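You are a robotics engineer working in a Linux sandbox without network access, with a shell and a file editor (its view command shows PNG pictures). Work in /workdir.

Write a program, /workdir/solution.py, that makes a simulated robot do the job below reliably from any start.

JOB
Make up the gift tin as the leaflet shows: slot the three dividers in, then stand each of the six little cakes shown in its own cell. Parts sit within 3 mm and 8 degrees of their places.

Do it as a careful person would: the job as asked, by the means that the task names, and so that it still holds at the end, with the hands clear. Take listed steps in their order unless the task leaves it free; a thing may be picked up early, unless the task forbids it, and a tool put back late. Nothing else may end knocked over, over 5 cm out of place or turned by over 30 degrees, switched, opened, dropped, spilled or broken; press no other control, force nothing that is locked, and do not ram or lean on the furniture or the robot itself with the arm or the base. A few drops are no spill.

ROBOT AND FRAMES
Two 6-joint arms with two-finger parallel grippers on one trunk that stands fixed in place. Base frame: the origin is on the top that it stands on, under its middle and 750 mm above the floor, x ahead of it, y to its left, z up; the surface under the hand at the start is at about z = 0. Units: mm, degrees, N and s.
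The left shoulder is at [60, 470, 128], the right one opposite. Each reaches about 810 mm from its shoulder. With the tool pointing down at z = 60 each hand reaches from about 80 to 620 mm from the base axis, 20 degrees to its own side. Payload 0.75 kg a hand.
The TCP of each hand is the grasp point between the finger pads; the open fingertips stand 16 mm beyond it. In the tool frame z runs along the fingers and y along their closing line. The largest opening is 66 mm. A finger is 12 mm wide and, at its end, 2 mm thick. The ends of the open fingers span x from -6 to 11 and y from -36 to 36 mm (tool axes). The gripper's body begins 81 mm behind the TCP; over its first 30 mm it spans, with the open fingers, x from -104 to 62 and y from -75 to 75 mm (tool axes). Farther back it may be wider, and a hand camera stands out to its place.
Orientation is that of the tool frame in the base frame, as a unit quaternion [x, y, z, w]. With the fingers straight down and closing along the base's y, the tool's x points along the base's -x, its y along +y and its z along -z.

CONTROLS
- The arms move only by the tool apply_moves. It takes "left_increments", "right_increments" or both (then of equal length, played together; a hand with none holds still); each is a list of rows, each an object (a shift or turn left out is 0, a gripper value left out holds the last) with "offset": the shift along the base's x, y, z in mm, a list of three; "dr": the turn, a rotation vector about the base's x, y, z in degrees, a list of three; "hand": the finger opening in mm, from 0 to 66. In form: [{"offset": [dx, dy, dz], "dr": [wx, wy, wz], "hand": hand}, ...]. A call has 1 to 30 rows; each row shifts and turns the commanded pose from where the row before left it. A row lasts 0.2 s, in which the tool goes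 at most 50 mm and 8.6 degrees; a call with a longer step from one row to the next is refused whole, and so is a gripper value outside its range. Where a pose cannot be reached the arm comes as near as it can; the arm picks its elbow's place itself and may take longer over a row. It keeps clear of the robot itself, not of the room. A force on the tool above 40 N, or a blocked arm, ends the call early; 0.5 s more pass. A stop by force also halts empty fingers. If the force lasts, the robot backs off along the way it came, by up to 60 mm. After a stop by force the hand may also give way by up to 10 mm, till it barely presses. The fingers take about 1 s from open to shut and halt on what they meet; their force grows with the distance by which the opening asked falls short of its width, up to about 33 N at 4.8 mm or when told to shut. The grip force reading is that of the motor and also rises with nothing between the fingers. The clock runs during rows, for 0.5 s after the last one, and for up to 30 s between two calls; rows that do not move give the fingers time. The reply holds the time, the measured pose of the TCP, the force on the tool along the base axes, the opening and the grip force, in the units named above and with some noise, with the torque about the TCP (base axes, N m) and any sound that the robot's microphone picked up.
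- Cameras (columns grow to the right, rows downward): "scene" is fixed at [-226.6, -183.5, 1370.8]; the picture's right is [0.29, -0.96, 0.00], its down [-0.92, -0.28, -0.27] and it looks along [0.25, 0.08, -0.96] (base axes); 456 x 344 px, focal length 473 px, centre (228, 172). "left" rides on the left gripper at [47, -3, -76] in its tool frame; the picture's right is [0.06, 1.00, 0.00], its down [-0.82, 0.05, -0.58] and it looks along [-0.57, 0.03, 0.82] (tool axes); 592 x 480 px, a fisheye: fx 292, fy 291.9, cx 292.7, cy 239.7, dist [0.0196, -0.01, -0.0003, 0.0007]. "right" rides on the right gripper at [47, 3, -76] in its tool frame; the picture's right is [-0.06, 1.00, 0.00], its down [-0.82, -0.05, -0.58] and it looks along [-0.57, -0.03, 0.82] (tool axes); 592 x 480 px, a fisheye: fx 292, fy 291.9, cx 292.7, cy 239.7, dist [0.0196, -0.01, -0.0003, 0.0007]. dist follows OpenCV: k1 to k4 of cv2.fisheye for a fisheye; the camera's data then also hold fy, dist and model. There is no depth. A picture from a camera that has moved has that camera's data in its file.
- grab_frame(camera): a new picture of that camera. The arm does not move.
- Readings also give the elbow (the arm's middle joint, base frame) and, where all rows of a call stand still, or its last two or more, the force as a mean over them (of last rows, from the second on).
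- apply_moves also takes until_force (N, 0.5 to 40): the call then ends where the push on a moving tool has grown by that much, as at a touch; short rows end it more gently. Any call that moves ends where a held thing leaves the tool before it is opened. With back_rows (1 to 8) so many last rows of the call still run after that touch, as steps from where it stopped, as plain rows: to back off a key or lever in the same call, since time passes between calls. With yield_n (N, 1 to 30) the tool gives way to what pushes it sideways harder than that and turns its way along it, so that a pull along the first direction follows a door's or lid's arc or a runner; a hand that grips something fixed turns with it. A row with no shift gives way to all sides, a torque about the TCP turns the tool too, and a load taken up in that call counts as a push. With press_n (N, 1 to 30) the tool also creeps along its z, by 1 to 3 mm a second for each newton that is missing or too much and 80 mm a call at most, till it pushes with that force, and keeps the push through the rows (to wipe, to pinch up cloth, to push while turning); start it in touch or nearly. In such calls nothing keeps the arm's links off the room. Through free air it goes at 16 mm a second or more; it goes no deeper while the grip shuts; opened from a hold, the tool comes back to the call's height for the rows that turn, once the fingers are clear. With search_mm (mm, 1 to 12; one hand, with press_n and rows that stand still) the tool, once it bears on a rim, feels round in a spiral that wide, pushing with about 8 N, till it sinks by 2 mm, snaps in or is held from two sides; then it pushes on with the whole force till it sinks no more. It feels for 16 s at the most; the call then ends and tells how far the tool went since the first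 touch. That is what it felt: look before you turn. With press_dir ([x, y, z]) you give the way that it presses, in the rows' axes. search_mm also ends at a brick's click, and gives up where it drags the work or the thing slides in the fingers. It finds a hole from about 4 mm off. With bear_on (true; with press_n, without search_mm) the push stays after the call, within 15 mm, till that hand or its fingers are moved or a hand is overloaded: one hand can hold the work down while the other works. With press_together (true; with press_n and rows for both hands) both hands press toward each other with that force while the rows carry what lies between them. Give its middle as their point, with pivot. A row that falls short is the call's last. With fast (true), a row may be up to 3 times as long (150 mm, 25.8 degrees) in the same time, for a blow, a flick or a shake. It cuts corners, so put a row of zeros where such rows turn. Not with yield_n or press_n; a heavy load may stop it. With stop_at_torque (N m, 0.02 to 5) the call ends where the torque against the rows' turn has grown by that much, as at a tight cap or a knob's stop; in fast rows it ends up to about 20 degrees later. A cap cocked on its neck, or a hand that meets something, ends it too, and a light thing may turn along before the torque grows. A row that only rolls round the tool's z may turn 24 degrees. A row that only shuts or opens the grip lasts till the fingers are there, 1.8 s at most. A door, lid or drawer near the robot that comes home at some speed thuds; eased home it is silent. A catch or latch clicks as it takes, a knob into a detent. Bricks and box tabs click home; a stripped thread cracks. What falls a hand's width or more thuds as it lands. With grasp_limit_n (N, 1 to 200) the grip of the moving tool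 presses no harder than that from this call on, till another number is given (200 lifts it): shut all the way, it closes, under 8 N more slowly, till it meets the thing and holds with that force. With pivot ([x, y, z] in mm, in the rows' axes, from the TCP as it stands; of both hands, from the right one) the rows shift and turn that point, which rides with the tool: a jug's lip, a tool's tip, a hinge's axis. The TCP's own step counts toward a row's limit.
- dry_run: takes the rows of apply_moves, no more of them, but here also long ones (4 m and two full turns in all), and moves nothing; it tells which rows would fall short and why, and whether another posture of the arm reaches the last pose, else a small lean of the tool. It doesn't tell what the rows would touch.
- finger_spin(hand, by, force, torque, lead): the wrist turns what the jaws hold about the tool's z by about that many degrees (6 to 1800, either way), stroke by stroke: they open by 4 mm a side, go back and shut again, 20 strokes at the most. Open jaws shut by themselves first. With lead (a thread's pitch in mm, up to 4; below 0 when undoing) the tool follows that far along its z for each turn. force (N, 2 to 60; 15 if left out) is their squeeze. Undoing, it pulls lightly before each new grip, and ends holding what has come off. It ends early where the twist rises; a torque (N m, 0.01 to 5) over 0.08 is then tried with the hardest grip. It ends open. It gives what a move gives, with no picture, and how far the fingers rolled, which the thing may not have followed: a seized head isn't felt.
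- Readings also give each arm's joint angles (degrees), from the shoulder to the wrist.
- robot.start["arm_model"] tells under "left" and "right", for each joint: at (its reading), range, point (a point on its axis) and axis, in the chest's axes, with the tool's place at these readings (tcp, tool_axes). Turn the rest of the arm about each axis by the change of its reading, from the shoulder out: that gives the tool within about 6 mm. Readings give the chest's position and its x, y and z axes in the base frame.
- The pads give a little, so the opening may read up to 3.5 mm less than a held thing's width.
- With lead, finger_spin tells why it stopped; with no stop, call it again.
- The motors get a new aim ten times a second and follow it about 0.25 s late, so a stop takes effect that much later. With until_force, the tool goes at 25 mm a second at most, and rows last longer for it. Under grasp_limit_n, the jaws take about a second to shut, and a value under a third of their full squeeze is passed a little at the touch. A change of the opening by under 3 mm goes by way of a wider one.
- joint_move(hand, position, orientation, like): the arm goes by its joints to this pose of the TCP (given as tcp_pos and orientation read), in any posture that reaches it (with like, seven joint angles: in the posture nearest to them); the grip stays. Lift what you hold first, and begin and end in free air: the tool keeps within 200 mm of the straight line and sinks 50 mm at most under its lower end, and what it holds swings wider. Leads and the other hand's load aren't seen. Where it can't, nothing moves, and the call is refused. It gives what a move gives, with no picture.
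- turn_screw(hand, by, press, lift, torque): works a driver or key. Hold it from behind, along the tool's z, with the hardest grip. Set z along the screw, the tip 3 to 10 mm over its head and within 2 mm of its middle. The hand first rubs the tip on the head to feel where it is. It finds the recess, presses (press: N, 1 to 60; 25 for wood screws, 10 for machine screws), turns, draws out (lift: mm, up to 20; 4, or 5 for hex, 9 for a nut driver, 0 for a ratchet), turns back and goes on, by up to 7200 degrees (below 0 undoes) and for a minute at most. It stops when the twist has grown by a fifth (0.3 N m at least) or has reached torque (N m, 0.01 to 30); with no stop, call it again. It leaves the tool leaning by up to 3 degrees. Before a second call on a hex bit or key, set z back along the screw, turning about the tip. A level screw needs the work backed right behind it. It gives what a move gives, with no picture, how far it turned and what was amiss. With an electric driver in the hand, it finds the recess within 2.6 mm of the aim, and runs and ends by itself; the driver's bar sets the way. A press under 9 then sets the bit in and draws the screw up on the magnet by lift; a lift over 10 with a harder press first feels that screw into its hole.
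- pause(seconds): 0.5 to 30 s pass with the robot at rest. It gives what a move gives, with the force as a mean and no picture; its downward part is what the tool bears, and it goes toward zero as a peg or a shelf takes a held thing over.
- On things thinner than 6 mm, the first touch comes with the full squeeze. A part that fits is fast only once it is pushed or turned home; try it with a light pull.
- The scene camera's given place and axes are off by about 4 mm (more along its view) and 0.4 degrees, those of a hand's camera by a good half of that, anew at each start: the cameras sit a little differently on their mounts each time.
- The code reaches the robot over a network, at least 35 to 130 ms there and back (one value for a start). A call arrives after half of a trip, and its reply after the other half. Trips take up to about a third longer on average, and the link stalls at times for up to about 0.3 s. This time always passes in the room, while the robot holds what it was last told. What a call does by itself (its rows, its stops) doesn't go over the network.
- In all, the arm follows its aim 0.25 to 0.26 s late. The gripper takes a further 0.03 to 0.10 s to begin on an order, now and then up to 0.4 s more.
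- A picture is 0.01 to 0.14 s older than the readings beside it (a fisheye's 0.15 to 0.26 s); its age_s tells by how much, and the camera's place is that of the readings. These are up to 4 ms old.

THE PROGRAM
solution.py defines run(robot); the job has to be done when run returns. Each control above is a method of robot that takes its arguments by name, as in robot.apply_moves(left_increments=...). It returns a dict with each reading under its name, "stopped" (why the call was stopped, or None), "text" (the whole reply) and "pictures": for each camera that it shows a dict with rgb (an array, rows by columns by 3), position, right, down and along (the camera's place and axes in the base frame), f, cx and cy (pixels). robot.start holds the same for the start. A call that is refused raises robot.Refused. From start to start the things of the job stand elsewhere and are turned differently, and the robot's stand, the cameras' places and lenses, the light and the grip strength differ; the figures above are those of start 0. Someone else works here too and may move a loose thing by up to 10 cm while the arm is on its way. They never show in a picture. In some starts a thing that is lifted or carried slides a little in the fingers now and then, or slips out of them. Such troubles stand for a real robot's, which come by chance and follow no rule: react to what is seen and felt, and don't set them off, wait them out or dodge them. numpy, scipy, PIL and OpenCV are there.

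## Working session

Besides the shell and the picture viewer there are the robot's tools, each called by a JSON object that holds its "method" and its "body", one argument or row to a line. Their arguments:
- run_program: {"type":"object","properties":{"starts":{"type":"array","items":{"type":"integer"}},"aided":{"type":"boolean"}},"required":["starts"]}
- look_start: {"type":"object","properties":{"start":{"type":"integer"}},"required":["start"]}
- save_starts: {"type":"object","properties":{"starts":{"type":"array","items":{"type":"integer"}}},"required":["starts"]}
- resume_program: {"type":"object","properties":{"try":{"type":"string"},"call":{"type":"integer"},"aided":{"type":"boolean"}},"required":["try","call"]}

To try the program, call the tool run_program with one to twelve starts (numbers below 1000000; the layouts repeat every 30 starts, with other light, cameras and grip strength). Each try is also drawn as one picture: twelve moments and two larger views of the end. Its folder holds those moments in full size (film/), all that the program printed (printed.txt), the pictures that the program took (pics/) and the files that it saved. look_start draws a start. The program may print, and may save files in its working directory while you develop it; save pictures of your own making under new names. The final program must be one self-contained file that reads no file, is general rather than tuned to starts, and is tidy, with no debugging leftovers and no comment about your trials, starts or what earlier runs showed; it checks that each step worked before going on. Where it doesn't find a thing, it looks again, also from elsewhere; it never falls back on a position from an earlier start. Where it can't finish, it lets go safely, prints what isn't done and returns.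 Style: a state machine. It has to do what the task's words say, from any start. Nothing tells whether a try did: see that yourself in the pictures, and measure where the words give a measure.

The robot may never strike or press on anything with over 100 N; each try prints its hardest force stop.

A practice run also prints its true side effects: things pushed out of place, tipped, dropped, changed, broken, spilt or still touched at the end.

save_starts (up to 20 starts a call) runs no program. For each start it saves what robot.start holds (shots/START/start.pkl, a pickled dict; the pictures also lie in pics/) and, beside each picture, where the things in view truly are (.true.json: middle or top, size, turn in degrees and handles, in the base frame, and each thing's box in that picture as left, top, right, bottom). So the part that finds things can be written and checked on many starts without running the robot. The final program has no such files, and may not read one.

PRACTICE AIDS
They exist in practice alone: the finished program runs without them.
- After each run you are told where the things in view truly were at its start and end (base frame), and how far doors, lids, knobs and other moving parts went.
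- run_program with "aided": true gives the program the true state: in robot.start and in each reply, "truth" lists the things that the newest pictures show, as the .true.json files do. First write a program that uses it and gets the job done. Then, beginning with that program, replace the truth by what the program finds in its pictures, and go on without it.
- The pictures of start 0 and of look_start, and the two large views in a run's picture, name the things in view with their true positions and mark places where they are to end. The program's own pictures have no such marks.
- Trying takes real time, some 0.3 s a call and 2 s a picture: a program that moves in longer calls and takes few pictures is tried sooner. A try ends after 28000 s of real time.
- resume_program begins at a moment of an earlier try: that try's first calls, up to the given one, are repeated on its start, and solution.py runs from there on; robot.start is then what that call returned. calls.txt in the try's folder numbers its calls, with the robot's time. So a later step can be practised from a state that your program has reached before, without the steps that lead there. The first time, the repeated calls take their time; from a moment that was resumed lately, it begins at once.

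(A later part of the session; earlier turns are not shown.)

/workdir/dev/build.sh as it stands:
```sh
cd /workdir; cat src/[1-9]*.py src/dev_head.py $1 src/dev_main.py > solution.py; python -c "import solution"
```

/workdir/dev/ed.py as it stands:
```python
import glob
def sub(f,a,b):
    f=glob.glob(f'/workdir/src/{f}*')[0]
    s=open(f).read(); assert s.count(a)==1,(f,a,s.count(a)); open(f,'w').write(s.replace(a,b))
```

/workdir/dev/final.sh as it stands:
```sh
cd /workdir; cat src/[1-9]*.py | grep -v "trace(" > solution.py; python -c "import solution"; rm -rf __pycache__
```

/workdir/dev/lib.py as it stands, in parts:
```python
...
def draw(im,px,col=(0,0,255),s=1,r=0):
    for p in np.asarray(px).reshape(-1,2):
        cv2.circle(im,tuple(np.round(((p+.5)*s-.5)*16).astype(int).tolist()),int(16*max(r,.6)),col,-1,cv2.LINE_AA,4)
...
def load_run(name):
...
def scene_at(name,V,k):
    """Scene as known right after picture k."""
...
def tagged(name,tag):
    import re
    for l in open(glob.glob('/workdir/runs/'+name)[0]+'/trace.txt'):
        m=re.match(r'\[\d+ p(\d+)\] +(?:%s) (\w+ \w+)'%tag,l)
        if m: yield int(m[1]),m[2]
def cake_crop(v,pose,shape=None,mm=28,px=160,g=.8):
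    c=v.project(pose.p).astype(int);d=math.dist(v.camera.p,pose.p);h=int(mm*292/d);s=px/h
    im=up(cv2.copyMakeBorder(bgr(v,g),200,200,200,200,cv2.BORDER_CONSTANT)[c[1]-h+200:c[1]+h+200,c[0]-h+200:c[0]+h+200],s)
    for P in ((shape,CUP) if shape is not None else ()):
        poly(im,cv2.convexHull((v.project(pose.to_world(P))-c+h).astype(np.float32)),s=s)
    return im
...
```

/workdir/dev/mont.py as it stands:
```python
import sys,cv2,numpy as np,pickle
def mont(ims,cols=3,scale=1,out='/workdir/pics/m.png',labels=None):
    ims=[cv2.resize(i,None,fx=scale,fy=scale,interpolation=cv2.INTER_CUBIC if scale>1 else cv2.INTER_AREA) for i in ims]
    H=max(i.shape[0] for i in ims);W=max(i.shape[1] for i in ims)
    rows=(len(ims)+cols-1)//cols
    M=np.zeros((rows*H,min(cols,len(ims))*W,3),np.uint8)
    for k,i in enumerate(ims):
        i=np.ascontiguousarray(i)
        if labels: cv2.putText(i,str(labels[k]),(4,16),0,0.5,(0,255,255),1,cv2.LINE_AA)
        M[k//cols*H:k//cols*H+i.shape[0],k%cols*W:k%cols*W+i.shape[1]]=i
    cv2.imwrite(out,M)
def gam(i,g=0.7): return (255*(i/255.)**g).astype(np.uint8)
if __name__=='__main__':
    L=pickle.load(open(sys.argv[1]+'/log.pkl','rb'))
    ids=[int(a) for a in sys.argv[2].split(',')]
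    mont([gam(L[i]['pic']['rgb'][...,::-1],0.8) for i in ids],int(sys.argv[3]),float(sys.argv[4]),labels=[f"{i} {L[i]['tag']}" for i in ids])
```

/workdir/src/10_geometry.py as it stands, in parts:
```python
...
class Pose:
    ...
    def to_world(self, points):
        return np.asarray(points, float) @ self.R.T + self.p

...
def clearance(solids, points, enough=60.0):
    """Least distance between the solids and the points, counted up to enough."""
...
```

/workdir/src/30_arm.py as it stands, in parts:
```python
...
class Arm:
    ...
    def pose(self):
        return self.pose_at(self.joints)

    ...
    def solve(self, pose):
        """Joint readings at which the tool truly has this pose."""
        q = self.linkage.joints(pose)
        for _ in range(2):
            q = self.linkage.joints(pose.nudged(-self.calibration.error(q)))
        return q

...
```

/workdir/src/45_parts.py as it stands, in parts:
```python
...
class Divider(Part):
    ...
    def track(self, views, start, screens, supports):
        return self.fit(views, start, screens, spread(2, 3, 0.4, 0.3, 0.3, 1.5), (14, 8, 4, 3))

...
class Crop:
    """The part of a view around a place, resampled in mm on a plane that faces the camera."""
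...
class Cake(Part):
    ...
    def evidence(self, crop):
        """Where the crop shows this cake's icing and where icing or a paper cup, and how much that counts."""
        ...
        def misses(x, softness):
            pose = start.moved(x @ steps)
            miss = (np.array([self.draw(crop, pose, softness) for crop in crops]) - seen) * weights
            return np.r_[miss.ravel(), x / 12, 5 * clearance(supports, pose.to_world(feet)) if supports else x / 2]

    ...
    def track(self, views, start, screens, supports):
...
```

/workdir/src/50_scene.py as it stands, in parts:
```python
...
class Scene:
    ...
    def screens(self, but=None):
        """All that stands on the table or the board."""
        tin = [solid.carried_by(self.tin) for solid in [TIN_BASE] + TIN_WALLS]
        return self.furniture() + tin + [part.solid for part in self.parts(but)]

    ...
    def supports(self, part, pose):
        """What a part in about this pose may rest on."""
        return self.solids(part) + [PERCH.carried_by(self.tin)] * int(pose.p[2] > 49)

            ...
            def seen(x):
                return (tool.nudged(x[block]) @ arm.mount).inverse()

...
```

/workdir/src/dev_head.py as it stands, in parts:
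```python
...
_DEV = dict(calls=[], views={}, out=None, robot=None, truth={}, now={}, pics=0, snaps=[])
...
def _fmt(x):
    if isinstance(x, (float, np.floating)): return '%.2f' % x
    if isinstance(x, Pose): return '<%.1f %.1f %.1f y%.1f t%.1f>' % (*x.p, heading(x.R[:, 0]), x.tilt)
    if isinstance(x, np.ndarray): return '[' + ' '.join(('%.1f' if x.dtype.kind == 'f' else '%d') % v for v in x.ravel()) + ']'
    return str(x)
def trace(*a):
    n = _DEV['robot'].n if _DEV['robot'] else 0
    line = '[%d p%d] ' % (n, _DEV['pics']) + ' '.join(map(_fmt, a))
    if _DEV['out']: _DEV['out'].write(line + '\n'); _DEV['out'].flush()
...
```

```bash
cd /workdir && grep -E "track coconut" runs/060_start208/trace.txt | cut -c1-150; cat > dev/t.py <<'E'
exec(open("/workdir/dev/lib.py").read())
r='060_start208'
calls,V=load_run(r)
ks=[k for k,n in tagged(r,'track') if n=='coconut ball' and k>105][:4]
rows=[]
for k in ks:
    sc=scene_at(r,V,k);v=V[k];c=sc.by['coconut ball']
    crop=Crop(v,c.pose.p,sc.screens(c));seen,w=c.evidence(crop)
    g=lambda a: cv2.cvtColor(cv2.resize(np.clip(np.float32(a)*255,0,255).astype(np.uint8),(200,200),interpolation=cv2.INTER_NEAREST),cv2.COLOR_GRAY2BGR)
    rows.append(np.hstack([cv2.resize(cake_crop(v,c.pose,c.flavour.shape,mm=45),(200,200)),cv2.resize(gam(np.clip(crop.rgb[...,::-1],0,255),.8),(200,200)),g(seen[0]),g(seen[1]),g(w[0]),g(c.draw(crop,c.pose,1.5).mean(0))]))
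    print(k,_fmt(c.pose),clearance(sc.supports(c,c.pose),c.pose.to_world(c.points)))
cv2.imwrite('pics/t208.png',np.vstack(rows))
E
python dev/t.py; grep -n -A6 "^def clearance" src/*0_*.py; grep -n -B1 -A14 "def distance" src/10_geometry.py; grep -n "TIN_WALLS\|TIN_BASE\|PERCH" src/40*.py
```

```text
[390 p101]  track coconut ball <353.8 -183.6 23.9 y0.0 t0.0> [0.1 0.1 0.0 0.0 0.0 -0.0] 1.39
[417 p109]  track coconut ball <320.1 -111.4 23.3 y-124.4 t93.7> [-0.3 -0.0 -6.5 0.0 0.0 0.0] 0.25
[429 p112]  track coconut ball <320.5 -111.4 24.0 y-122.5 t91.4> [-0.9 -0.1 -5.5 0.0 0.0 0.0] 0.58
[443 p115]  track coconut ball <320.6 -111.4 24.4 y-123.0 t90.9> [-0.8 0.1 -5.3 0.0 0.0 0.0] 0.67
[455 p118]  track coconut ball <320.6 -111.4 23.9 y55.9 t89.6> [-1.0 -0.2 -5.7 0.0 0.0 0.0] 0.45
[468 p121]  track coconut ball <320.7 -111.5 24.7 y-122.8 t90.8> [-0.9 0.1 -4.3 0.0 0.0 0.0] 0.78
[480 p124]  track coconut ball <320.4 -111.5 24.8 y-123.2 t91.4> [-0.9 -0.1 -5.0 0.0 0.0 0.0] 0.84
[492 p127]  track coconut ball <320.4 -111.5 24.6 y-121.4 t91.0> [-1.3 -0.2 -4.8 0.0 0.0 0.0] 0.77
[505 p130]  track coconut ball <320.4 -111.6 24.6 y-121.3 t90.4> [-0.9 -0.1 -5.0 0.0 0.0 0.0] 0.77
109 <320.4 -111.4 29.8 y-124.4 t93.7> -0.15668247765963184
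112 <321.4 -111.3 29.5 y-122.5 t91.4> -0.07068187445353291
115 <321.4 -111.5 29.7 y-123.0 t90.9> -0.33100582227300235
118 <321.6 -111.2 29.6 y55.9 t89.6> 0.06758352008673207
src/10_geometry.py:165:def clearance(solids, points, enough=60.0):
src/10_geometry.py-166-    """Least distance between the solids and the points, counted up to enough."""
src/10_geometry.py-167-    middle = points.mean(0)
src/10_geometry.py-168-    radius = np.linalg.norm(points - middle, axis=1).max()
src/10_geometry.py-169-    for solid in solids:
src/10_geometry.py-170-        if math.dist(middle, solid.pose.p) - math.hypot(*solid.half) - radius < enough:
src/10_geometry.py-171-            enough = min(enough, solid.distance(points).min())
131-
132:    def distance(self, points):
133-        local = np.abs(self.pose.to_local(points))
134-        if self.round:
135-            local[..., 0], local[..., 1] = np.hypot(local[..., 0], local[..., 1]), 0
136-        beyond = local - self.half
137-        return np.linalg.norm(np.maximum(beyond, 0), axis=-1) + np.minimum(beyond.max(-1), 0)
138-
139-    def hides(self, eye, points):
140-        start = self.pose.to_local(eye)
141-        way = self.pose.to_local(points) - start + 1e-9
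142-        if self.round:  # as a box that faces the eye
143-            start, way = (vectors @ turn(Z * heading(start)) for vectors in (start, way))
144-        low, high = (-np.array(self.half) - start) / way, (self.half - start) / way
145-        enter, leave = np.minimum(low, high).max(-1), np.maximum(low, high).min(-1)
146-        return (enter < leave) & (enter > 0) & (enter < 1)
70:TIN_BASE = Solid(Pose(), (*TIN_FOOT_HALF, TIN_FLOOR - 1))
71:PERCH = Solid(Pose(), (*np.add(TIN_RIM_HALF, 8), 37.5))  # the tops of all walls and dividers, as one
72:TIN_WALLS = ([Solid(Pose(X * x), (1.8, TIN_RIM_HALF[1], TIN_RIM)) for x in (-60.7, 60.7)]
```

View /workdir/pics/t208.png

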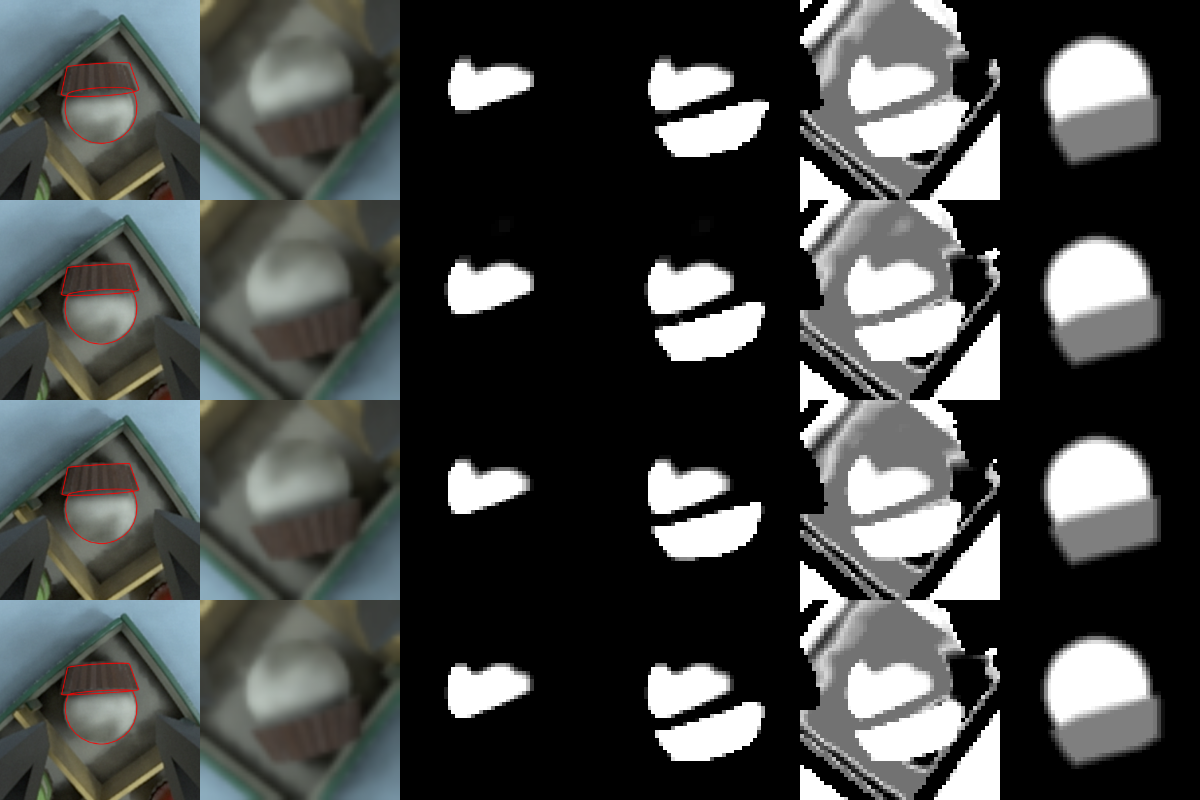

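```bash
cd /workdir && cat dev/t_set.py; echo ------; cat dev/t_all.py; echo ------; cat dev/t_trk.py
```

```text
"""python t_set.py OUT filter  : run Cake.find on the regression set"""
import os;os.environ['OMP_NUM_THREADS']=os.environ['OPENBLAS_NUM_THREADS']='1'
exec(open('/workdir/dev/lib.py').read())
import io,multiprocessing as mp
S=pickle.load(open('/workdir/dev/set.pkl','rb'))
for i,s in enumerate(S): s['i']=i
S=[s for s in S if not(s['run']=='032_start24' and s['ks'][0]>82)]
@functools.lru_cache(2)
def L(run): return load_run(run)
def setup(s):
    calls,V=L(s['run'])
    for k in s['ks']: sc=scene_at(s['run'],V,k)
    sc.by[s["name"]].handled=bool(s["intin"]);sc.by[s["name"]].placed=False
    return sc,sc.by[s['name']],[V[k] for k in s['ks']]
def one(s):
    sc,c,views=setup(s);_DEV['out']=io.StringIO();rng=np.random.default_rng(s['i']);t=time.process_time()
    q,p=c.find(views,Pose(s['p']+rng.normal(0,1.5,3)),sc.screens(c),sc.solids(c))
    return dict(s,q=q,P=p.p,R=p.R,log=' '.join(l.split(c.name)[-1].split('outline')[-1] for l in _DEV['out'].getvalue().split('\n')[-2-c.pale:]),t=time.process_time()-t)
def show(r):
    p=Pose(r['P'],r['R']);print(r['i'],r['run'],r['name'][:5],r['ks'],'IN' if r['intin'] else '  ','t%d'%r['tilt'],'-> t%.0f q%.2f'%(p.tilt,r['q']),_fmt(p.p-r['p']),r['log'])
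if __name__=='__main__':
    sel=[s for s in S if eval(sys.argv[2],dict(s))]
    with mp.Pool(2) as pool: out=pool.map(one,sel,chunksize=4)
    pickle.dump(out,open('/tmp/%s.pkl'%sys.argv[1],'wb'))
    for r in out:
        p=Pose(r['P'],r['R'])
        if len(sys.argv)>3 or abs(p.tilt-r['tilt'])>(12 if r['tilt']>3 else 4) or math.dist(p.p,r['p'])>3 or r['q']<1.12: show(r)
    for key in itertools.product((0,1),(0,1)):
        g=[r for r in out if (r['intin'],r['tilt']>3)==key]
        if g: print('in tin %d tipped %d:'%key,len(g),'err',np.percentile([math.dist(r['P'],r['p']) for r in g],(50,90,100)),'q',np.percentile([r['q'] for r in g],(0,10,50)),'t %.1f'%np.mean([r['t'] for r in g]))
------
exec(open('/workdir/dev/lib.py').read())
import io
for n in range(int(sys.argv[1]),30,2):
    sc=true_scene(n);pl=Planner(sc);o=[]
    for name in ORDER:
        c=sc.by[name]
        if not c.pose: o.append(name[:4]+' ?');continue
        _DEV['out']=io.StringIO();P=pl.into(c,c.place);tag=''
        if not P: P=pl.aside(c);tag='ASIDE'
        cost=_DEV['out'].getvalue().split()[-1];_DEV['out']=None
        gap=clearance(sc.furniture(),c.pose.to_world(c.points))
        o.append('%s %s%s%s%s'%(name[:4],tag,P and P.arm.side[0],cost,' gap%.0f'%gap if gap<15 else ''))
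        c.pose=sc.tin@c.place
    print(n,' | '.join(o),flush=True)
------
"""run:k:name ... show the tracking pictures"""
exec(open('/workdir/dev/lib.py').read())
_DEV['out']=sys.stdout
ims=[]
for a in sys.argv[1:]:
    run,k,name=a.split(':');k=int(k);calls,V=load_run(run);sc=scene_at(run,V,k);p=[q for n,q in sc.by.items() if n.startswith(name)][0];v=V[k]
    im=bgr(v);im[v.usable==0]//=2
    pts=p.pose.to_world(p.points);print(p.name,'seen',v.sees(pts,sc.screens(p)).mean())
    poly(im,cv2.convexHull(v.project(pts).astype(np.float32)),(0,255,0))
    sc.track(p,[v]);poly(im,cv2.convexHull(v.project(p.pose.to_world(p.points)).astype(np.float32)))
    ims.append(im)
cv2.imwrite('pics/m.png',np.vstack([np.hstack(ims[i:i+3]+[ims[0]*0]*(3-len(ims[i:i+3]))) for i in range(0,len(ims),3)]))
```

```bash
cd /workdir && cp -r src dev/src_bak_060 && time python dev/t_set.py before True | cut -c1-200 | tail -32
```

```text
60 024_start14 pink  [55, 56]    t102 -> t49 q1.28 [-4.9 0.5 4.6]  2 0.866/0 0.893/49 0.600/93 0.717/76 0.811/99 0.867/71 0.864/101 0.775/88 
78 024_start20 choco [57, 58]    t20 -> t0 q1.36 [-0.8 0.6 -3.7]  2 0.952/0 0.933/8 0.772/59 0.782/74 0.878/44 0.785/91 0.857/73 0.847/64 
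247 028_start8 raspb [107, 108]    t20 -> t1 q1.36 [0.4 -0.3 0.8]  2 0.942/0 0.950/1 0.921/27 0.931/29 0.829/79 0.783/85 0.934/25 0.876/41 
361 032_start22 choco [81, 82] IN t76 -> t77 q1.33 [3.0 0.7 0.2]  2 0.845/0 0.855/27 0.788/43 0.824/48 0.882/73 0.931/77 0.837/69 0.761/55 0.733/115 
362 032_start22 choco [87] IN t73 -> t35 q1.32 [1.7 0.9 2.8]  1 0.892/0 0.927/35 0.854/30 0.837/28 0.911/43 0.848/91 0.865/67 0.848/29 0.617/122 
367 032_start22 lemon [133, 134]    t22 -> t0 q1.36 [-2.4 -1.3 -2.4]  2 0.954/0 0.952/9 0.819/78 0.794/83 0.827/69 0.799/81 0.836/67 0.783/77 
406 032_start25 choco [58, 59] IN t99 -> t94 q1.29 [1.7 -2.5 0.5]  2 0.845/0 0.826/9 0.743/77 0.883/98 0.901/94 0.892/96 0.784/64 0.705/54 0.757/135 
407 032_start25 choco [61, 62] IN t99 -> t95 q1.29 [1.9 -2.4 0.5]  2 0.855/0 0.836/9 0.706/76 0.884/97 0.905/95 0.897/96 0.772/61 0.721/51 0.643/151 
408 032_start25 choco [64, 65] IN t99 -> t95 q1.30 [1.8 -2.4 0.5]  2 0.861/0 0.841/10 0.712/76 0.873/88 0.912/95 0.899/94 0.760/70 0.704/59 0.713/142 
in tin 0 tipped 0: 177 err [0.93 1.53 2.63] q [1.29 1.39 1.43] t 0.3
in tin 0 tipped 1: 30 err [1.64 2.9  6.77] q [1.28 1.34 1.37] t 0.7
in tin 1 tipped 0: 188 err [1.05 1.36 1.91] q [1.21 1.36 1.42] t 0.4
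in tin 1 tipped 1: 11 err [2.67 3.11 3.38] q [1.24 1.25 1.29] t 0.9
real	2m6.211s
user	3m36.905s
sys	0m1.484s
```

```bash
cd /workdir && cat > dev/e.py <<'E'
from ed import sub
sub('45', '''            x -= np.linalg.solve(slopes @ slopes.T, slopes @ miss)
''', '''            stride = np.linalg.solve(slopes @ slopes.T, slopes @ miss)
            options = (x - share * stride for share in (1, 0.4, 0.15))  # a full stride may end inside a support
            x = next((option for option in options if np.square(misses(option, softness)).sum() < miss @ miss), x)
''')
E
cd dev && python e.py && cd .. && cat > dev/t.py <<'E'
exec(open("/workdir/dev/lib.py").read())
r='060_start208'
calls,V=load_run(r);_DEV['out']=sys.stdout
for k in [k for k,n in tagged(r,'track') if n=='coconut ball' and k>105]:
    sc=scene_at(r,V,k);v=V[k];c=sc.by['coconut ball'];c.handled=True
    sc.track(c,[v])
E
python dev/t.py;  time python dev/t_set.py after True | cut -c1-200 | tail -32
```

```text
[0 p0]  track coconut ball <320.3 -111.4 28.7 y-124.4 t93.7> [-0.1 0.0 -1.1 0.0 0.0 0.0] 1.55
[0 p0]  track coconut ball <320.7 -111.6 28.7 y-122.5 t91.4> [-0.7 -0.3 -0.8 0.0 0.0 0.0] 1.58
[0 p0]  track coconut ball <321.2 -111.5 28.8 y-123.0 t90.9> [-0.2 0.0 -0.9 0.0 0.0 0.0] 1.55
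[0 p0]  track coconut ball <320.1 -111.9 29.0 y55.9 t89.6> [-1.6 -0.7 -0.6 0.0 0.0 0.0] 1.57
[0 p0]  track coconut ball <321.3 -111.7 28.7 y-122.8 t90.8> [-0.2 -0.2 -0.2 0.0 0.0 0.0] 1.55
[0 p0]  track coconut ball <321.0 -111.6 28.7 y-123.2 t91.4> [-0.4 -0.2 -1.0 0.0 0.0 0.0] 1.57
[0 p0]  track coconut ball <320.1 -111.9 28.2 y-121.4 t91.0> [-1.5 -0.7 -1.1 0.0 0.0 0.0] 1.56
[0 p0]  track coconut ball <320.1 -112.0 28.6 y-121.3 t90.4> [-1.2 -0.5 -1.1 0.0 0.0 0.0] 1.56
78 024_start20 choco [57, 58]    t20 -> t0 q1.36 [-0.8 0.6 -3.7]  2 0.952/0 0.935/8 0.763/68 0.752/80 0.795/81 0.785/91 0.857/73 0.847/64 
247 028_start8 raspb [107, 108]    t20 -> t1 q1.36 [0.4 -0.3 0.8]  2 0.942/0 0.950/1 0.921/27 0.934/30 0.829/79 0.780/86 0.798/76 0.824/62 
362 032_start22 choco [87] IN t73 -> t35 q1.32 [1.7 0.9 2.7]  1 0.892/0 0.927/35 0.854/30 0.837/28 0.909/48 0.848/91 0.865/67 0.848/29 0.617/122 
367 032_start22 lemon [133, 134]    t22 -> t0 q1.36 [-2.4 -1.3 -2.4]  2 0.954/0 0.951/14 0.819/78 0.792/83 0.826/70 0.800/81 0.836/67 0.795/82 
406 032_start25 choco [58, 59] IN t99 -> t96 q1.30 [1.9 -2.6 0.4]  2 0.845/0 0.826/9 0.743/77 0.883/98 0.912/96 0.898/99 0.784/64 0.705/54 0.757/135 
407 032_start25 choco [61, 62] IN t99 -> t96 q1.31 [2.0 -2.6 0.4]  2 0.855/0 0.835/9 0.724/76 0.884/97 0.915/96 0.904/98 0.772/61 0.712/56 0.643/151 
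408 032_start25 choco [64, 65] IN t99 -> t96 q1.32 [2.0 -2.7 0.4]  2 0.861/0 0.841/10 0.728/76 0.873/88 0.921/96 0.911/98 0.760/70 0.704/59 0.713/142 
in tin 0 tipped 0: 177 err [0.93 1.53 2.63] q [1.29 1.39 1.43] t 0.4
in tin 0 tipped 1: 30 err [1.6  2.72 3.88] q [1.28 1.34 1.37] t 0.7
in tin 1 tipped 0: 188 err [1.05 1.36 1.91] q [1.21 1.36 1.42] t 0.4
in tin 1 tipped 1: 11 err [2.71 3.36 3.37] q [1.24 1.25 1.29] t 1.1
real	2m15.885s
user	3m53.545s
sys	0m1.417s
```

```bash
cd /workdir && cat dev/t_empty.py; echo -----; cat dev/t_coco.py; echo -----; cat src/dev_fault.py; echo -----; cat src/dev_recheck.py; cat src/dev_main.py
```

```text
import os;os.environ['OMP_NUM_THREADS']=os.environ['OPENBLAS_NUM_THREADS']='1'
exec(open("/workdir/dev/lib.py").read())
import multiprocessing as mp
def one(name):
    calls,V=load_run(name);out=[]
    ks=[k for k,n in tagged(name,'MISFIT') if n!='coconut ball' and 'divider' not in n][1::3][:4]
    for k in ks:
      for n in sys.argv[1:]:
        sc=scene_at(name,V,k);p=sc.by[n];real=p.pose
        if not real or p.placed: continue
        ghost=Cake(n);ghost.handled=True;ghost.place=CELLS[ORDER.index(n)];Q=[];f=ghost.find
        ghost.find=lambda *a:(Q.append(f(*a)),Q[-1])[1]
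        t=time.process_time();seen=sc.locate(ghost,[V[k]])
        Q=[(q,P) for q,P in Q if all(np.median(o.solid.distance(P.to_world(p.points)))>3 for o in sc.parts())]
        if Q: q,P=max(Q,key=first);out.append((round(q,2),name,k,n[:5],_fmt(sc.tin.inverse()@P),len(Q),round(time.process_time()-t,1)))
    return out
if __name__=='__main__':
    with mp.Pool(2) as pool: out=sum(pool.map(one,runs('033','031','028')),[])
    out.sort(reverse=True);print(len(out),'time',np.percentile([o[-1] for o in out],[50,100]))
    for o in out[:10]: print(*o)
-----
import os;os.environ['OMP_NUM_THREADS']=os.environ['OPENBLAS_NUM_THREADS']='1'
exec(open("/workdir/dev/lib.py").read())
import multiprocessing as mp
def one(name):
    calls,V=load_run(name);out=[];S=pickle.load(open(f'/workdir/runs/{name}/snaps.pkl','rb'));n='coconut ball'
    for j,k in enumerate(S):
        if S[k]['held']: continue
        sc=scene_at(name,V,k);p=sc.by[n];v=V[k];p.handled=True;p.placed=False
        if not p.pose: continue
        C=[(1,p.pose)]+[(0,sc.tin@c) for i,c in enumerate(CELLS) if (i+j)%4==0 and all(not o.pose or math.dist(o.pose.p,(sc.tin@c).p)>30 for o in sc.cakes)]
        for real,P in C:
            scr=sc.screens(p)
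            if math.dist(v.camera.p,P.p)>330 or v.sees(P.to_world(p.points),scr).mean()<.6: continue
            c=Crop(v,P.p,scr)
            if c.cluttered[25,25]==0: continue
            q,P=p.fit([c],Pose(P.p),sc.solids(p));d=p.draw(c,P,1.5);m=(d[0]>.5)&c.open
            if m.sum()<50: continue
            b=c.rgb[m].max(1);o=p.fit_outline([v],P,scr,.2,(7,4,3))[0]
            out.append((real,q,*np.percentile(b,[50,97]),o,math.dist(v.camera.p,P.p),angle_between(v.camera.p-P.p,Z),int(name[:3]),int(name[9:]),k))
        del V[k]
    return out
if __name__=='__main__':
    with mp.Pool(2) as pool: D=np.array(sum(pool.map(one,runs('033','031','02[2478]')),[]))
    np.save('/tmp/coco.npy',D);T,F=D[D[:,0]==1],D[D[:,0]==0]
    print(len(T),len(F),'true q',np.percentile(T[:,1],[0,3,10,50]),'false q',np.percentile(F[:,1],[50,90,97,100]),(F[:,1]>1).mean(),(T[:,1]<1).mean())
    im=np.full((420,1260,3),255,np.uint8)
    for A,c in((F,(0,0,255)),(T,(0,150,0))):
        y=410-A[:,1].clip(0)*270
        draw(im,np.c_[(A[:,3]-80)*2,y],c,r=2);draw(im,np.c_[430+A[:,4]*120,y],c,r=2);draw(im,np.c_[850+(A[:,3]/A[:,2]-1)*500,y],c,r=2)
    cv2.line(im,(0,140),(1260,140),(0,0,0));cv2.line(im,(170,0),(170,420),(0,0,0));cv2.line(im,(550,0),(550,420),(0,0,0))
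    cv2.imwrite('/workdir/pics/m.png',im)
-----
_set_down = Job.set_down
_dropped = set()
def _faulty_set_down(s):
    arm = s.plan.arm
    if s.plan.in_tin and s.part.name not in _dropped:
        _dropped.add(s.part.name)
        rng = np.random.default_rng(int(abs(arm.pose.p[0] * 1000)))
        off = np.r_[rng.uniform(-38, 38, 2), 0]; way = turn(Z * rng.uniform(0, 360))[:, 0] * rng.uniform(0, 22)
        arm.line(arm.pose.shifted(off - 3 * way), 20)
        trace('INJECT', s.part.name, off, way)
        row = {'offset': way.tolist()}
        try: arm.send([row, row, dict(row, hand=44), row])
        except Trouble: pass
        arm.restart()
        try: arm.line(arm.pose.shifted(Z * 10))
        except Trouble: pass
        arm.shut(4)
        raise Trouble('injected drop')
    return _set_down(s)
Job.set_down = _faulty_set_down
-----
_final_check = Job.final_check
def _doubting_final_check(s):
    state = _final_check(s)
    if not hasattr(s, 'doubted'):
        s.doubted = True
        for d in s.scene.dividers: d.placed = False
    return state
Job.final_check = _doubting_final_check
_run = run
def run(robot): _dev_run(robot, _run)
```

```bash
cd /workdir && timeout 550 python dev/t_empty.py 'coconut ball' 'chocolate truffle' | cut -c1-160; sh dev/build.sh src/dev_fault.py
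```

```text
94 time [1.4 5.4]
1.21 033_start28 51 choco <-215.8 -13.0 21.8 y-0.1 t0.0> 2 1.5
1.15 028_start1 73 choco <26.3 2.5 59.8 y0.4 t0.0> 1 1.0
1.14 033_start28 63 choco <27.4 3.6 59.9 y-0.2 t0.0> 1 1.0
1.12 031_start15 55 choco <-251.4 -76.5 24.4 y-0.3 t0.0> 2 1.3
1.11 028_start8 84 choco <27.6 3.8 59.9 y0.7 t0.0> 1 1.0
1.11 028_start12 90 choco <31.0 2.8 59.8 y-0.5 t0.0> 1 1.1
1.06 033_start25 67 choco <24.5 1.2 60.4 y159.1 t100.2> 2 1.6
1.05 033_start25 90 cocon <147.0 -108.8 38.0 y-4.0 t106.8> 2 1.4
1.04 028_start6 61 cocon <166.0 -106.0 49.0 y-40.6 t92.1> 2 1.3
1.01 031_start23 53 cocon <-26.9 63.7 29.5 y-173.4 t118.7> 6 5.2
```

```bash
cd /workdir && cp src/45_parts.py /tmp/45_new.py && cp dev/src_bak_060/45_parts.py src/45_parts.py && timeout 500 python dev/t_empty.py 'coconut ball' | cut -c1-160 | head -6; cp /tmp/45_new.py src/45_parts.py; timeout 500 python dev/t_empty.py 'coconut ball' | cut -c1-160 | head -6; grep -c stride src/45_parts.py solution.py
```

```text
65 time [1.2 4.6]
1.05 033_start25 90 cocon <147.2 -108.9 38.1 y-3.8 t110.9> 2 1.2
1.04 028_start6 61 cocon <166.0 -105.9 49.3 y-37.5 t93.6> 2 1.1
1.01 031_start17 98 cocon <-5.2 -110.0 37.1 y-0.2 t0.0> 2 1.4
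0.98 033_start25 78 cocon <-197.8 -4.2 38.8 y151.0 t63.4> 2 1.2
0.97 031_start23 53 cocon <-21.1 63.7 55.6 y-172.1 t132.5> 6 3.8
65 time [1.5 5.3]
1.05 033_start25 90 cocon <147.0 -108.8 38.0 y-4.0 t106.8> 2 1.4
1.04 028_start6 61 cocon <166.0 -106.0 49.0 y-40.6 t92.1> 2 1.4
1.01 031_start23 53 cocon <-26.9 63.7 29.5 y-173.4 t118.7> 6 4.7
0.98 033_start25 78 cocon <-197.8 -4.2 38.8 y151.0 t63.4> 2 1.5
0.97 031_start17 98 cocon <-6.0 -104.5 41.5 y-0.2 t0.0> 2 1.9
src/45_parts.py:2
solution.py:2
```

{"method": "run_program", "body": {
  "starts": [208,211,212,215,216,217],
  "aided": true
}}

```text
start 208: the program ran to its end; ended at 2030 s after 854 calls; force stops 0; side effects: petit yellow broken; picture: runs/061_start208/film.png
truly, at the start (base frame, mm): long divider middle [340.0, 120.0, 21.0], turned -180.0 degrees; short divider middle [340.0, 170.0, 21.0], turned -180.0 degrees; short divider middle [340.0, 220.0, 21.0], turned -180.0 degrees; pink fondant cake middle [196.0, -210.0, 19.0], turned -150.0 degrees; chocolate truffle middle [120.0, -43.0, 17.0], turned -73.0 degrees; green macaron middle [328.0, -254.0, 23.0], turned 4.0 degrees; lemon fondant cake middle [412.0, -322.0, 24.0], turned 90.0 degrees; raspberry dome middle [392.0, -245.0, 24.0], turned -5.0 degrees; coconut ball middle [344.0, -188.0, 25.0], turned 93.0 degrees; gift tin middle [340.0, -45.0, 22.0], turned -90.0 degrees; blue pastry board middle [340.0, -45.0, 9.0], turned -90.0 degrees; purple macaron middle [268.0, -190.0, 23.0], turned 90.0 degrees; apricot dome middle [412.0, -190.0, 24.0], turned 72.0 degrees; gift tin leaflet middle [599.0, -45.0, 133.0], turned -93.0 degrees
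truly, at the end (base frame, mm): long divider middle [336.0, -45.0, 25.0], turned 91.0 degrees; short divider middle [337.0, -74.0, 25.0], turned -179.0 degrees; short divider middle [336.0, -15.0, 25.0], turned 0.0 degrees; pink fondant cake middle [365.0, 15.0, 28.0], turned 92.0 degrees; chocolate truffle middle [366.0, -44.0, 29.0], turned -33.0 degrees; green macaron middle [366.0, -103.0, 27.0], turned -101.0 degrees; lemon fondant cake middle [305.0, 15.0, 27.0], turned 92.0 degrees; raspberry dome middle [307.0, -45.0, 28.0], turned 177.0 degrees; coconut ball middle [306.0, -105.0, 29.0], turned 3.0 degrees; purple macaron middle [268.0, -190.0, 23.0], turned 90.0 degrees; apricot dome middle [412.0, -190.0, 24.0], turned 72.0 degrees; gift tin middle [336.0, -44.0, 22.0], turned -89.0 degrees; blue pastry board middle [340.0, -45.0, 9.0], turned -90.0 degrees
pick: the pink fondant is no longer where it was
set_down: injected drop
set_down: injected drop
set_down: injected drop
carry: right arm: stopped in row 12 (right hand): the held thing left the tool; the commanded pose is now the measured one
set_down: injected drop
set_down: injected drop
carry: right arm: stopped in row 8 (right hand): the held thing left the tool; the commanded pose is now the measured one
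set_down: injected drop
The gift tin is made up.

start 211: the program ran to its end; ended at 1403 s after 607 calls; force stops 0; side effects: none; picture: runs/061_start211/film.png
truly, at the start (base frame, mm): long divider middle [190.0, 170.0, 21.0], turned -180.0 degrees; short divider middle [190.0, 220.0, 21.0], turned -180.0 degrees; short divider middle [190.0, 270.0, 21.0], turned -180.0 degrees; pink fondant cake middle [204.0, -203.0, 24.0], turned -56.0 degrees; chocolate truffle middle [63.0, -169.0, 25.0], turned -105.0 degrees; green macaron middle [262.0, -206.0, 23.0], turned 81.0 degrees; lemon fondant cake middle [262.0, -272.0, 24.0], turned 90.0 degrees; raspberry dome middle [84.0, -67.0, 24.0], turned -94.0 degrees; coconut ball middle [190.0, -272.0, 25.0], turned 99.0 degrees; gift tin leaflet middle [453.0, 59.0, 133.0], turned -92.0 degrees; gift tin middle [190.0, 5.0, 22.0], turned -90.0 degrees; blue pastry board middle [190.0, 5.0, 9.0], turned -90.0 degrees; apricot dome middle [262.0, -140.0, 24.0], turned 72.0 degrees; purple macaron middle [118.0, -140.0, 23.0], turned 90.0 degrees
truly, at the end (base frame, mm): long divider middle [191.0, -2.0, 25.0], turned 90.0 degrees; short divider middle [191.0, -31.0, 25.0], turned 180.0 degrees; short divider middle [191.0, 28.0, 25.0], turned 180.0 degrees; pink fondant cake middle [220.0, 57.0, 28.0], turned -91.0 degrees; chocolate truffle middle [221.0, -2.0, 29.0], turned 177.0 degrees; green macaron middle [220.0, -60.0, 27.0], turned -13.0 degrees; lemon fondant cake middle [161.0, 59.0, 28.0], turned 91.0 degrees; raspberry dome middle [162.0, -1.0, 28.0], turned 25.0 degrees; coconut ball middle [161.0, -59.0, 29.0], turned 138.0 degrees; apricot dome middle [262.0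, -140.0, 24.0], turned 72.0 degrees; purple macaron middle [118.0, -140.0, 23.0], turned 90.0 degrees; gift tin leaflet middle [453.0, 59.0, 133.0], turned -92.0 degrees
truly, parts that move: light switch rocker turns from -7 (shut) to 7 (open) degrees: 7 at the start, 7 to 7 on the way, 7 at the end
set_down: injected drop
set_down: injected drop
set_down: injected drop
set_down: out of the right arm's reach
set_down: injected drop
set_down: injected drop
The gift tin is made up.

start 212: the program ran to its end; ended at 1580 s after 636 calls; force stops 0; side effects: none; picture: runs/061_start212/film.png
truly, at the start (base frame, mm): long divider middle [290.0, 170.0, 21.0], turned -180.0 degrees; short divider middle [290.0, 220.0, 21.0], turned -180.0 degrees; short divider middle [290.0, 270.0, 21.0], turned -180.0 degrees; pink fondant cake middle [92.0, -85.0, 16.0], turned 102.0 degrees; chocolate truffle middle [304.0, -183.0, 25.0], turned 12.0 degrees; green macaron middle [193.0, -3.0, 23.0], turned 158.0 degrees; lemon fondant cake middle [362.0, -272.0, 24.0], turned 90.0 degrees; raspberry dome middle [274.0, -124.0, 24.0], turned -92.0 degrees; coconut ball middle [395.0, -26.0, 25.0], turned -5.0 degrees; apricot dome middle [362.0, -140.0, 24.0], turned 72.0 degrees; gift tin middle [290.0, 5.0, 22.0], turned -90.0 degrees; blue pastry board middle [290.0, 5.0, 9.0], turned -90.0 degrees; purple macaron middle [218.0, -140.0, 23.0], turned 90.0 degrees; gift tin leaflet middle [570.0, -23.0, 133.0], turned -92.0 degrees
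truly, at the end (base frame, mm): long divider middle [290.0, 5.0, 25.0], turned 90.0 degrees; short divider middle [289.0, -25.0, 25.0], turned 180.0 degrees; short divider middle [290.0, 34.0, 25.0], turned 180.0 degrees; pink fondant cake middle [319.0, 63.0, 28.0], turned 88.0 degrees; chocolate truffle middle [318.0, 3.0, 29.0], turned 164.0 degrees; green macaron middle [319.0, -55.0, 27.0], turned -169.0 degrees; lemon fondant cake middle [260.0, 64.0, 28.0], turned 91.0 degrees; raspberry dome middle [260.0, 3.0, 28.0], turned -130.0 degrees; coconut ball middle [260.0, -55.0, 29.0], turned 80.0 degrees; apricot dome middle [362.0, -140.0, 24.0], turned 72.0 degrees; purple macaron middle [218.0, -140.0, 23.0], turned 90.0 degrees
set_down: injected drop
pick: the chocolate truffle is no longer where it was
set_down: injected drop
set_down: injected drop
set_down: out of the right arm's reach
set_down: injected drop
set_down: injected drop
The gift tin is made up.

start 215: the program ran to its end; ended at 1599 s after 628 calls; force stops 0; side effects: none; picture: runs/061_start215/film.png
truly, at the start (base frame, mm): long divider middle [190.0, 170.0, 21.0], turned -180.0 degrees; short divider middle [190.0, 220.0, 21.0], turned -180.0 degrees; short divider middle [190.0, 270.0, 21.0], turned -180.0 degrees; pink fondant cake middle [293.0, -46.0, 24.0], turned 119.0 degrees; chocolate truffle middle [295.0, 29.0, 25.0], turned 20.0 degrees; green macaron middle [262.0, -206.0, 23.0], turned 81.0 degrees; lemon fondant cake middle [204.0, -200.0, 24.0], turned -158.0 degrees; raspberry dome middle [69.0, -104.0, 24.0], turned 87.0 degrees; coconut ball middle [190.0, -272.0, 25.0], turned 99.0 degrees; apricot dome middle [262.0, -140.0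, 24.0], turned 72.0 degrees; gift tin leaflet middle [457.0, 64.0, 133.0], turned -87.0 degrees; purple macaron middle [118.0, -140.0, 23.0], turned 90.0 degrees; gift tin middle [190.0, 5.0, 22.0], turned -90.0 degrees; blue pastry board middle [190.0, 5.0, 9.0], turned -90.0 degrees
truly, at the end (base frame, mm): long divider middle [191.0, 6.0, 25.0], turned 91.0 degrees; short divider middle [191.0, -24.0, 25.0], turned -179.0 degrees; short divider middle [191.0, 35.0, 25.0], turned -179.0 degrees; pink fondant cake middle [220.0, 64.0, 28.0], turned -89.0 degrees; chocolate truffle middle [220.0, 5.0, 29.0], turned 167.0 degrees; green macaron middle [221.0, -52.0, 27.0], turned 124.0 degrees; lemon fondant cake middle [162.0, 65.0, 28.0], turned 92.0 degrees; raspberry dome middle [162.0, 4.0, 28.0], turned -63.0 degrees; coconut ball middle [162.0, -54.0, 29.0], turned 125.0 degrees; apricot dome middle [262.0, -140.0, 24.0], turned 72.0 degrees; purple macaron middle [118.0, -140.0, 23.0], turned 90.0 degrees; gift tin leaflet middle [457.0, 64.0, 133.0], turned -87.0 degrees
truly, parts that move: light switch rocker turns from -7 (shut) to 7 (open) degrees: 7 at the start, 7 to 7 on the way, 7 at the end
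set_down: injected drop
set_down: injected drop
set_down: injected drop
set_down: injected drop
set_down: injected drop
set_down: injected drop
The gift tin is made up.

start 216: the program ran to its end; ended at 1766 s after 681 calls; force stops 0; side effects: none; picture: runs/061_start216/film.png
truly, at the start (base frame, mm): long divider middle [290.0, 170.0, 21.0], turned -180.0 degrees; short divider middle [290.0, 220.0, 21.0], turned -180.0 degrees; short divider middle [290.0, 270.0, 21.0], turned -180.0 degrees; pink fondant cake middle [283.0, -197.0, 24.0], turned 111.0 degrees; chocolate truffle middle [196.0, -20.0, 25.0], turned 95.0 degrees; green macaron middle [399.0, -76.0, 23.0], turned 172.0 degrees; lemon fondant cake middle [389.0, -11.0, 24.0], turned 143.0 degrees; raspberry dome middle [107.0, -136.0, 16.0], turned -75.0 degrees; coconut ball middle [181.0, -79.0, 25.0], turned -82.0 degrees; purple macaron middle [218.0, -140.0, 23.0], turned 90.0 degrees; gift tin middle [290.0, 5.0, 22.0], turned -90.0 degrees; apricot dome middle [362.0, -140.0, 24.0], turned 72.0 degrees; blue pastry board middle [290.0, 5.0, 9.0], turned -90.0 degrees; gift tin leaflet middle [545.0, 69.0, 133.0], turned -88.0 degrees
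truly, at the end (base frame, mm): long divider middle [291.0, 2.0, 25.0], turned 92.0 degrees; short divider middle [292.0, -27.0, 25.0], turned -178.0 degrees; short divider middle [290.0, 31.0, 25.0], turned -178.0 degrees; pink fondant cake middle [318.0, 62.0, 28.0], turned 92.0 degrees; chocolate truffle middle [321.0, 2.0, 29.0], turned -144.0 degrees; green macaron middle [323.0, -55.0, 27.0], turned -37.0 degrees; lemon fondant cake middle [257.0, 59.0, 28.0], turned -90.0 degrees; raspberry dome middle [262.0, 2.0, 28.0], turned 126.0 degrees; coconut ball middle [263.0, -58.0, 29.0], turned 91.0 degrees; purple macaron middle [218.0, -140.0, 23.0], turned 90.0 degrees; apricot dome middle [362.0, -140.0, 24.0], turned 72.0 degrees
set_down: out of the right arm's reach
set_down: out of the right arm's reach
set_down: injected drop
set_down: injected drop
set_down: injected drop
drag: right arm: stopped in row 5 (right hand): the held thing left the tool; the commanded pose is now the measured one
drag: left arm: stopped in row 5 (left hand): the held thing left the tool; the commanded pose is now the measured one
drag: left arm: stopped in row 3 (left hand): the held thing left the tool; the commanded pose is now the measured one
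drag: right arm: stopped in row 4 (right hand): the held thing left the tool; the commanded pose is now the measured one
set_down: injected drop
carry: right arm: stopped in row 4 (right hand): the held thing left the tool; the commanded pose is now the measured one
The gift tin is made up.

start 217: the program ran to its end; ended at 1618 s after 694 calls; force stops 0; side effects: none; picture: runs/061_start217/film.png
truly, at the start (base frame, mm): long divider middle [340.0, 120.0, 21.0], turned -180.0 degrees; short divider middle [340.0, 170.0, 21.0], turned -180.0 degrees; short divider middle [340.0, 220.0, 21.0], turned -180.0 degrees; pink fondant cake middle [268.0, -322.0, 24.0], turned 108.0 degrees; chocolate truffle middle [340.0, -190.0, 25.0], turned 81.0 degrees; green macaron middle [195.0, -125.0, 19.0], turned -140.0 degrees; lemon fondant cake middle [87.0, -114.0, 16.0], turned 8.0 degrees; raspberry dome middle [307.0, -250.0, 24.0], turned 56.0 degrees; coconut ball middle [340.0, -322.0, 25.0], turned 99.0 degrees; gift tin middle [340.0, -45.0, 22.0], turned -90.0 degrees; blue pastry board middle [340.0, -45.0, 9.0], turned -90.0 degrees; purple macaron middle [268.0, -190.0, 23.0], turned 90.0 degrees; apricot dome middle [412.0, -190.0, 24.0], turned 72.0 degrees; gift tin leaflet middle [600.0, -71.0, 133.0], turned -91.0 degrees
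truly, at the end (base frame, mm): long divider middle [341.0, -48.0, 25.0], turned 90.0 degrees; short divider middle [341.0, -78.0, 25.0], turned 0.0 degrees; short divider middle [341.0, -19.0, 25.0], turned -1.0 degrees; pink fondant cake middle [371.0, 10.0, 27.0], turned 90.0 degrees; chocolate truffle middle [369.0, -49.0, 29.0], turned 80.0 degrees; green macaron middle [369.0, -108.0, 27.0], turned -97.0 degrees; lemon fondant cake middle [313.0, 11.0, 28.0], turned -88.0 degrees; raspberry dome middle [311.0, -49.0, 28.0], turned -142.0 degrees; coconut ball middle [311.0, -107.0, 29.0], turned 124.0 degrees; purple macaron middle [268.0, -190.0, 23.0], turned 90.0 degrees; apricot dome middle [412.0, -190.0, 24.0], turned 72.0 degrees; gift tin middle [341.0, -49.0, 22.0], turned -90.0 degrees; blue pastry board middle [340.0, -45.0, 9.0], turned -90.0 degrees
set_down: injected drop
set_down: injected drop
set_down: injected drop
set_down: out of the right arm's reach
set_down: injected drop
set_down: injected drop
The gift tin is made up.
```

```bash
cd /workdir && python dev/report.py 061 | grep -v TROUBLE; cat > dev/fond.py <<'E'
import glob,re,sys,collections
for f in sorted(sum((glob.glob(f'/workdir/runs/{p}*/trace.txt') for p in sys.argv[1:]),[])):
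    D=collections.defaultdict(list)
    for l in open(f):
        if 'STATE PICK' in l: n=l.split('PICK ')[1].strip()
        m=re.search(r'PLAN (\w)',l)
        if m: side=m[1]
        m=re.search(r'MISFIT .* t(\S+)>',l)
        if m: tilt=float(m[1])
        m=re.search(r'\] GRIP (\S+) (\S+)',l)
        if m and 'fondant' in n: D[n].append('%s%.1f/%.0f%s'%(side,float(m[1]),float(m[2]),'T'*(tilt>5)))
    for n in D:
        if len(D[n])>2: print(f.split('/')[-2],n[:5],*D[n])
E
python dev/fond.py 04 05 06; grep -h FINAL runs/061_start216/trace.txt
```

```text
061_start208 picks 31 [854 p186] real 2187.37 cpu 497.53 MB 226 tin -4 +1 +1° err 0.7 0.7 0.7 0.7/t1 0.7 2.1
061_start211 picks 19 [607 p133] real 1569.40 cpu 331.75 MB 180 tin +1 -6 +0° err 1.1 1.1 0.5 1.1 0.5 1.1
061_start212 picks 21 [636 p138] real 1735.94 cpu 388.02 MB 182 tin +0 -1 +0° err 0.5 1.8 0.5 1.1 1.1 0.5
061_start215 picks 21 [628 p134] real 1631.08 cpu 338.79 MB 175 tin +1 +0 +1° err 0.7 0.7 1.6 2.2 0.7 0.7
061_start216 picks 23 [681 p148] real 1911.66 cpu 472.84 MB 187 tin +1 -3 +2° err 0.4 1.2 1.0 2.6 1.1 0.6
061_start217 picks 22 [694 p156] real 1765.88 cpu 370.43 MB 189 tin +1 -4 +0° err 0.5/t1 1.5 1.5 1.8 0.5 1.1
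040_start13 pink  r29.6/7 r29.2/3T r28.5/4T r29.2/6
040_start13 lemon r28.5/4 r30.0/6T r28.9/3T r30.0/7
040_start17 pink  r29.1/3 l28.7/8 l28.1/7
040_start2 pink  l28.5/4 l29.6/8T l26.6/4
041_start17 lemon r26.1/10 r26.6/5T r28.4/3 l28.5/3
041_start2 pink  l29.3/3 l26.6/3T l29.3/9
048_start125 pink  r29.3/3T r27.6/9T r29.1/3 l29.3/3 l28.1/4
049_start13 pink  r28.5/4 l29.2/6 r28.9/3
051_start164 pink  r27.5/9T r29.6/9T r29.2/8 l28.2/3
051_start314 pink  r30.2/3T r30.0/2T r29.5/3
054_start183 lemon r25.1/8 l25.4/0 l26.4/4 l27.8/3 r23.9/0 l27.8/3
054_start189 lemon r29.1/2 l28.6/11 l27.9/3
054_start194 pink  r26.1/5T r29.2/3T r28.9/8
060_start200 lemon r28.7/3T r28.4/4 l28.4/7
061_start208 pink  r28.8/3 r30.7/2T r29.8/8
061_start208 lemon r29.1/2 l22.3/3T r25.7/2T r25.7/2T r29.4/3 l29.1/2
061_start211 pink  r29.2/3 r28.6/3T r28.3/4T r28.4/9
061_start212 pink  l29.2/3 l27.8/2T l29.2/3T l29.2/3
061_start215 pink  r29.1/2 l28.5/3T l28.5/7
061_start215 lemon r28.2/4 l26.7/9T l27.0/3
061_start216 lemon l28.5/4 l29.5/4T l27.0/14T l26.2/4
061_start217 pink  r28.9/3 l31.5/4T l26.5/4T l28.9/2T l29.1/2
[677 p147] STATE FINAL_CHECK coconut ball
[679 p148] FINAL long divider 0.43
[679 p148] FINAL short divider 0.82
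[679 p148] FINAL short divider 1.33
[679 p148] FINAL pink fondant 0.75
[679 p148] FINAL chocolate truffle 1.00
[679 p148] FINAL green macaron 0.20
[679 p148] FINAL lemon fondant 2.05
[679 p148] FINAL raspberry dome 1.71
[679 p148] FINAL coconut ball 1.29
```

```bash
cd /workdir && sh dev/final.sh && python dev/lint.py; awk 'length>120' solution.py; grep -n -i -E "trace|open\(|pickle|truth" solution.py; wc -l solution.py; cp solution.py dev/final_v3.py; diff dev/final_v2.py solution.py | grep -c '^[<>]'; head -32 solution.py
```

```text
unused globals ['run']
Pose ; Solid ; View ; Edge ; Match ; Trouble ; Blocked ; Lost ; TinMoved ; Linkage ; Calibration ; Lag ; Arm ; Part ; Divider ; Crop ; Cake ; Scene ; Planner ; State ; Job ['prepare', 'survey', 'read_leaflet', 'next_part', 'check_fit', 'choose_grip', 'pick', 'drag', 'slot_in', 'final_check', 'recover', 'give_up', 'finish']; 
unused in find {'supports'}
unused in track {'supports'}
attrs never read set()
blank runs 0 trailing 0
2126 solution.py
27
"""Make up the gift tin: slot the three dividers in, then stand the six cakes in their cells.

The arms' readings are off by millimetres and degrees, so all fine work is done by sight.
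Each picture of a hand's camera is matched to the edges of the board and the tin; that tells
where the hand truly is and teaches the arm its own errors. The job itself is a state machine.
Units are mm and degrees throughout.
"""
import functools
import itertools
import math
from collections import Counter, namedtuple
from enum import Enum, auto

import cv2
import numpy as np
from scipy import linalg, ndimage
from scipy.sparse.csgraph import dijkstra
from scipy.spatial.distance import cdist
from scipy.spatial.transform import Rotation

# ---------------------------------------------------------------- geometry

X, Y, Z = np.eye(3)


def first(pair):
    return pair[0]


def cheapest(options, further, limit=math.inf):
    """Of (cost, option) pairs, the one that costs least with further(option) added, or (inf, None)."""
    best = math.inf, None
```

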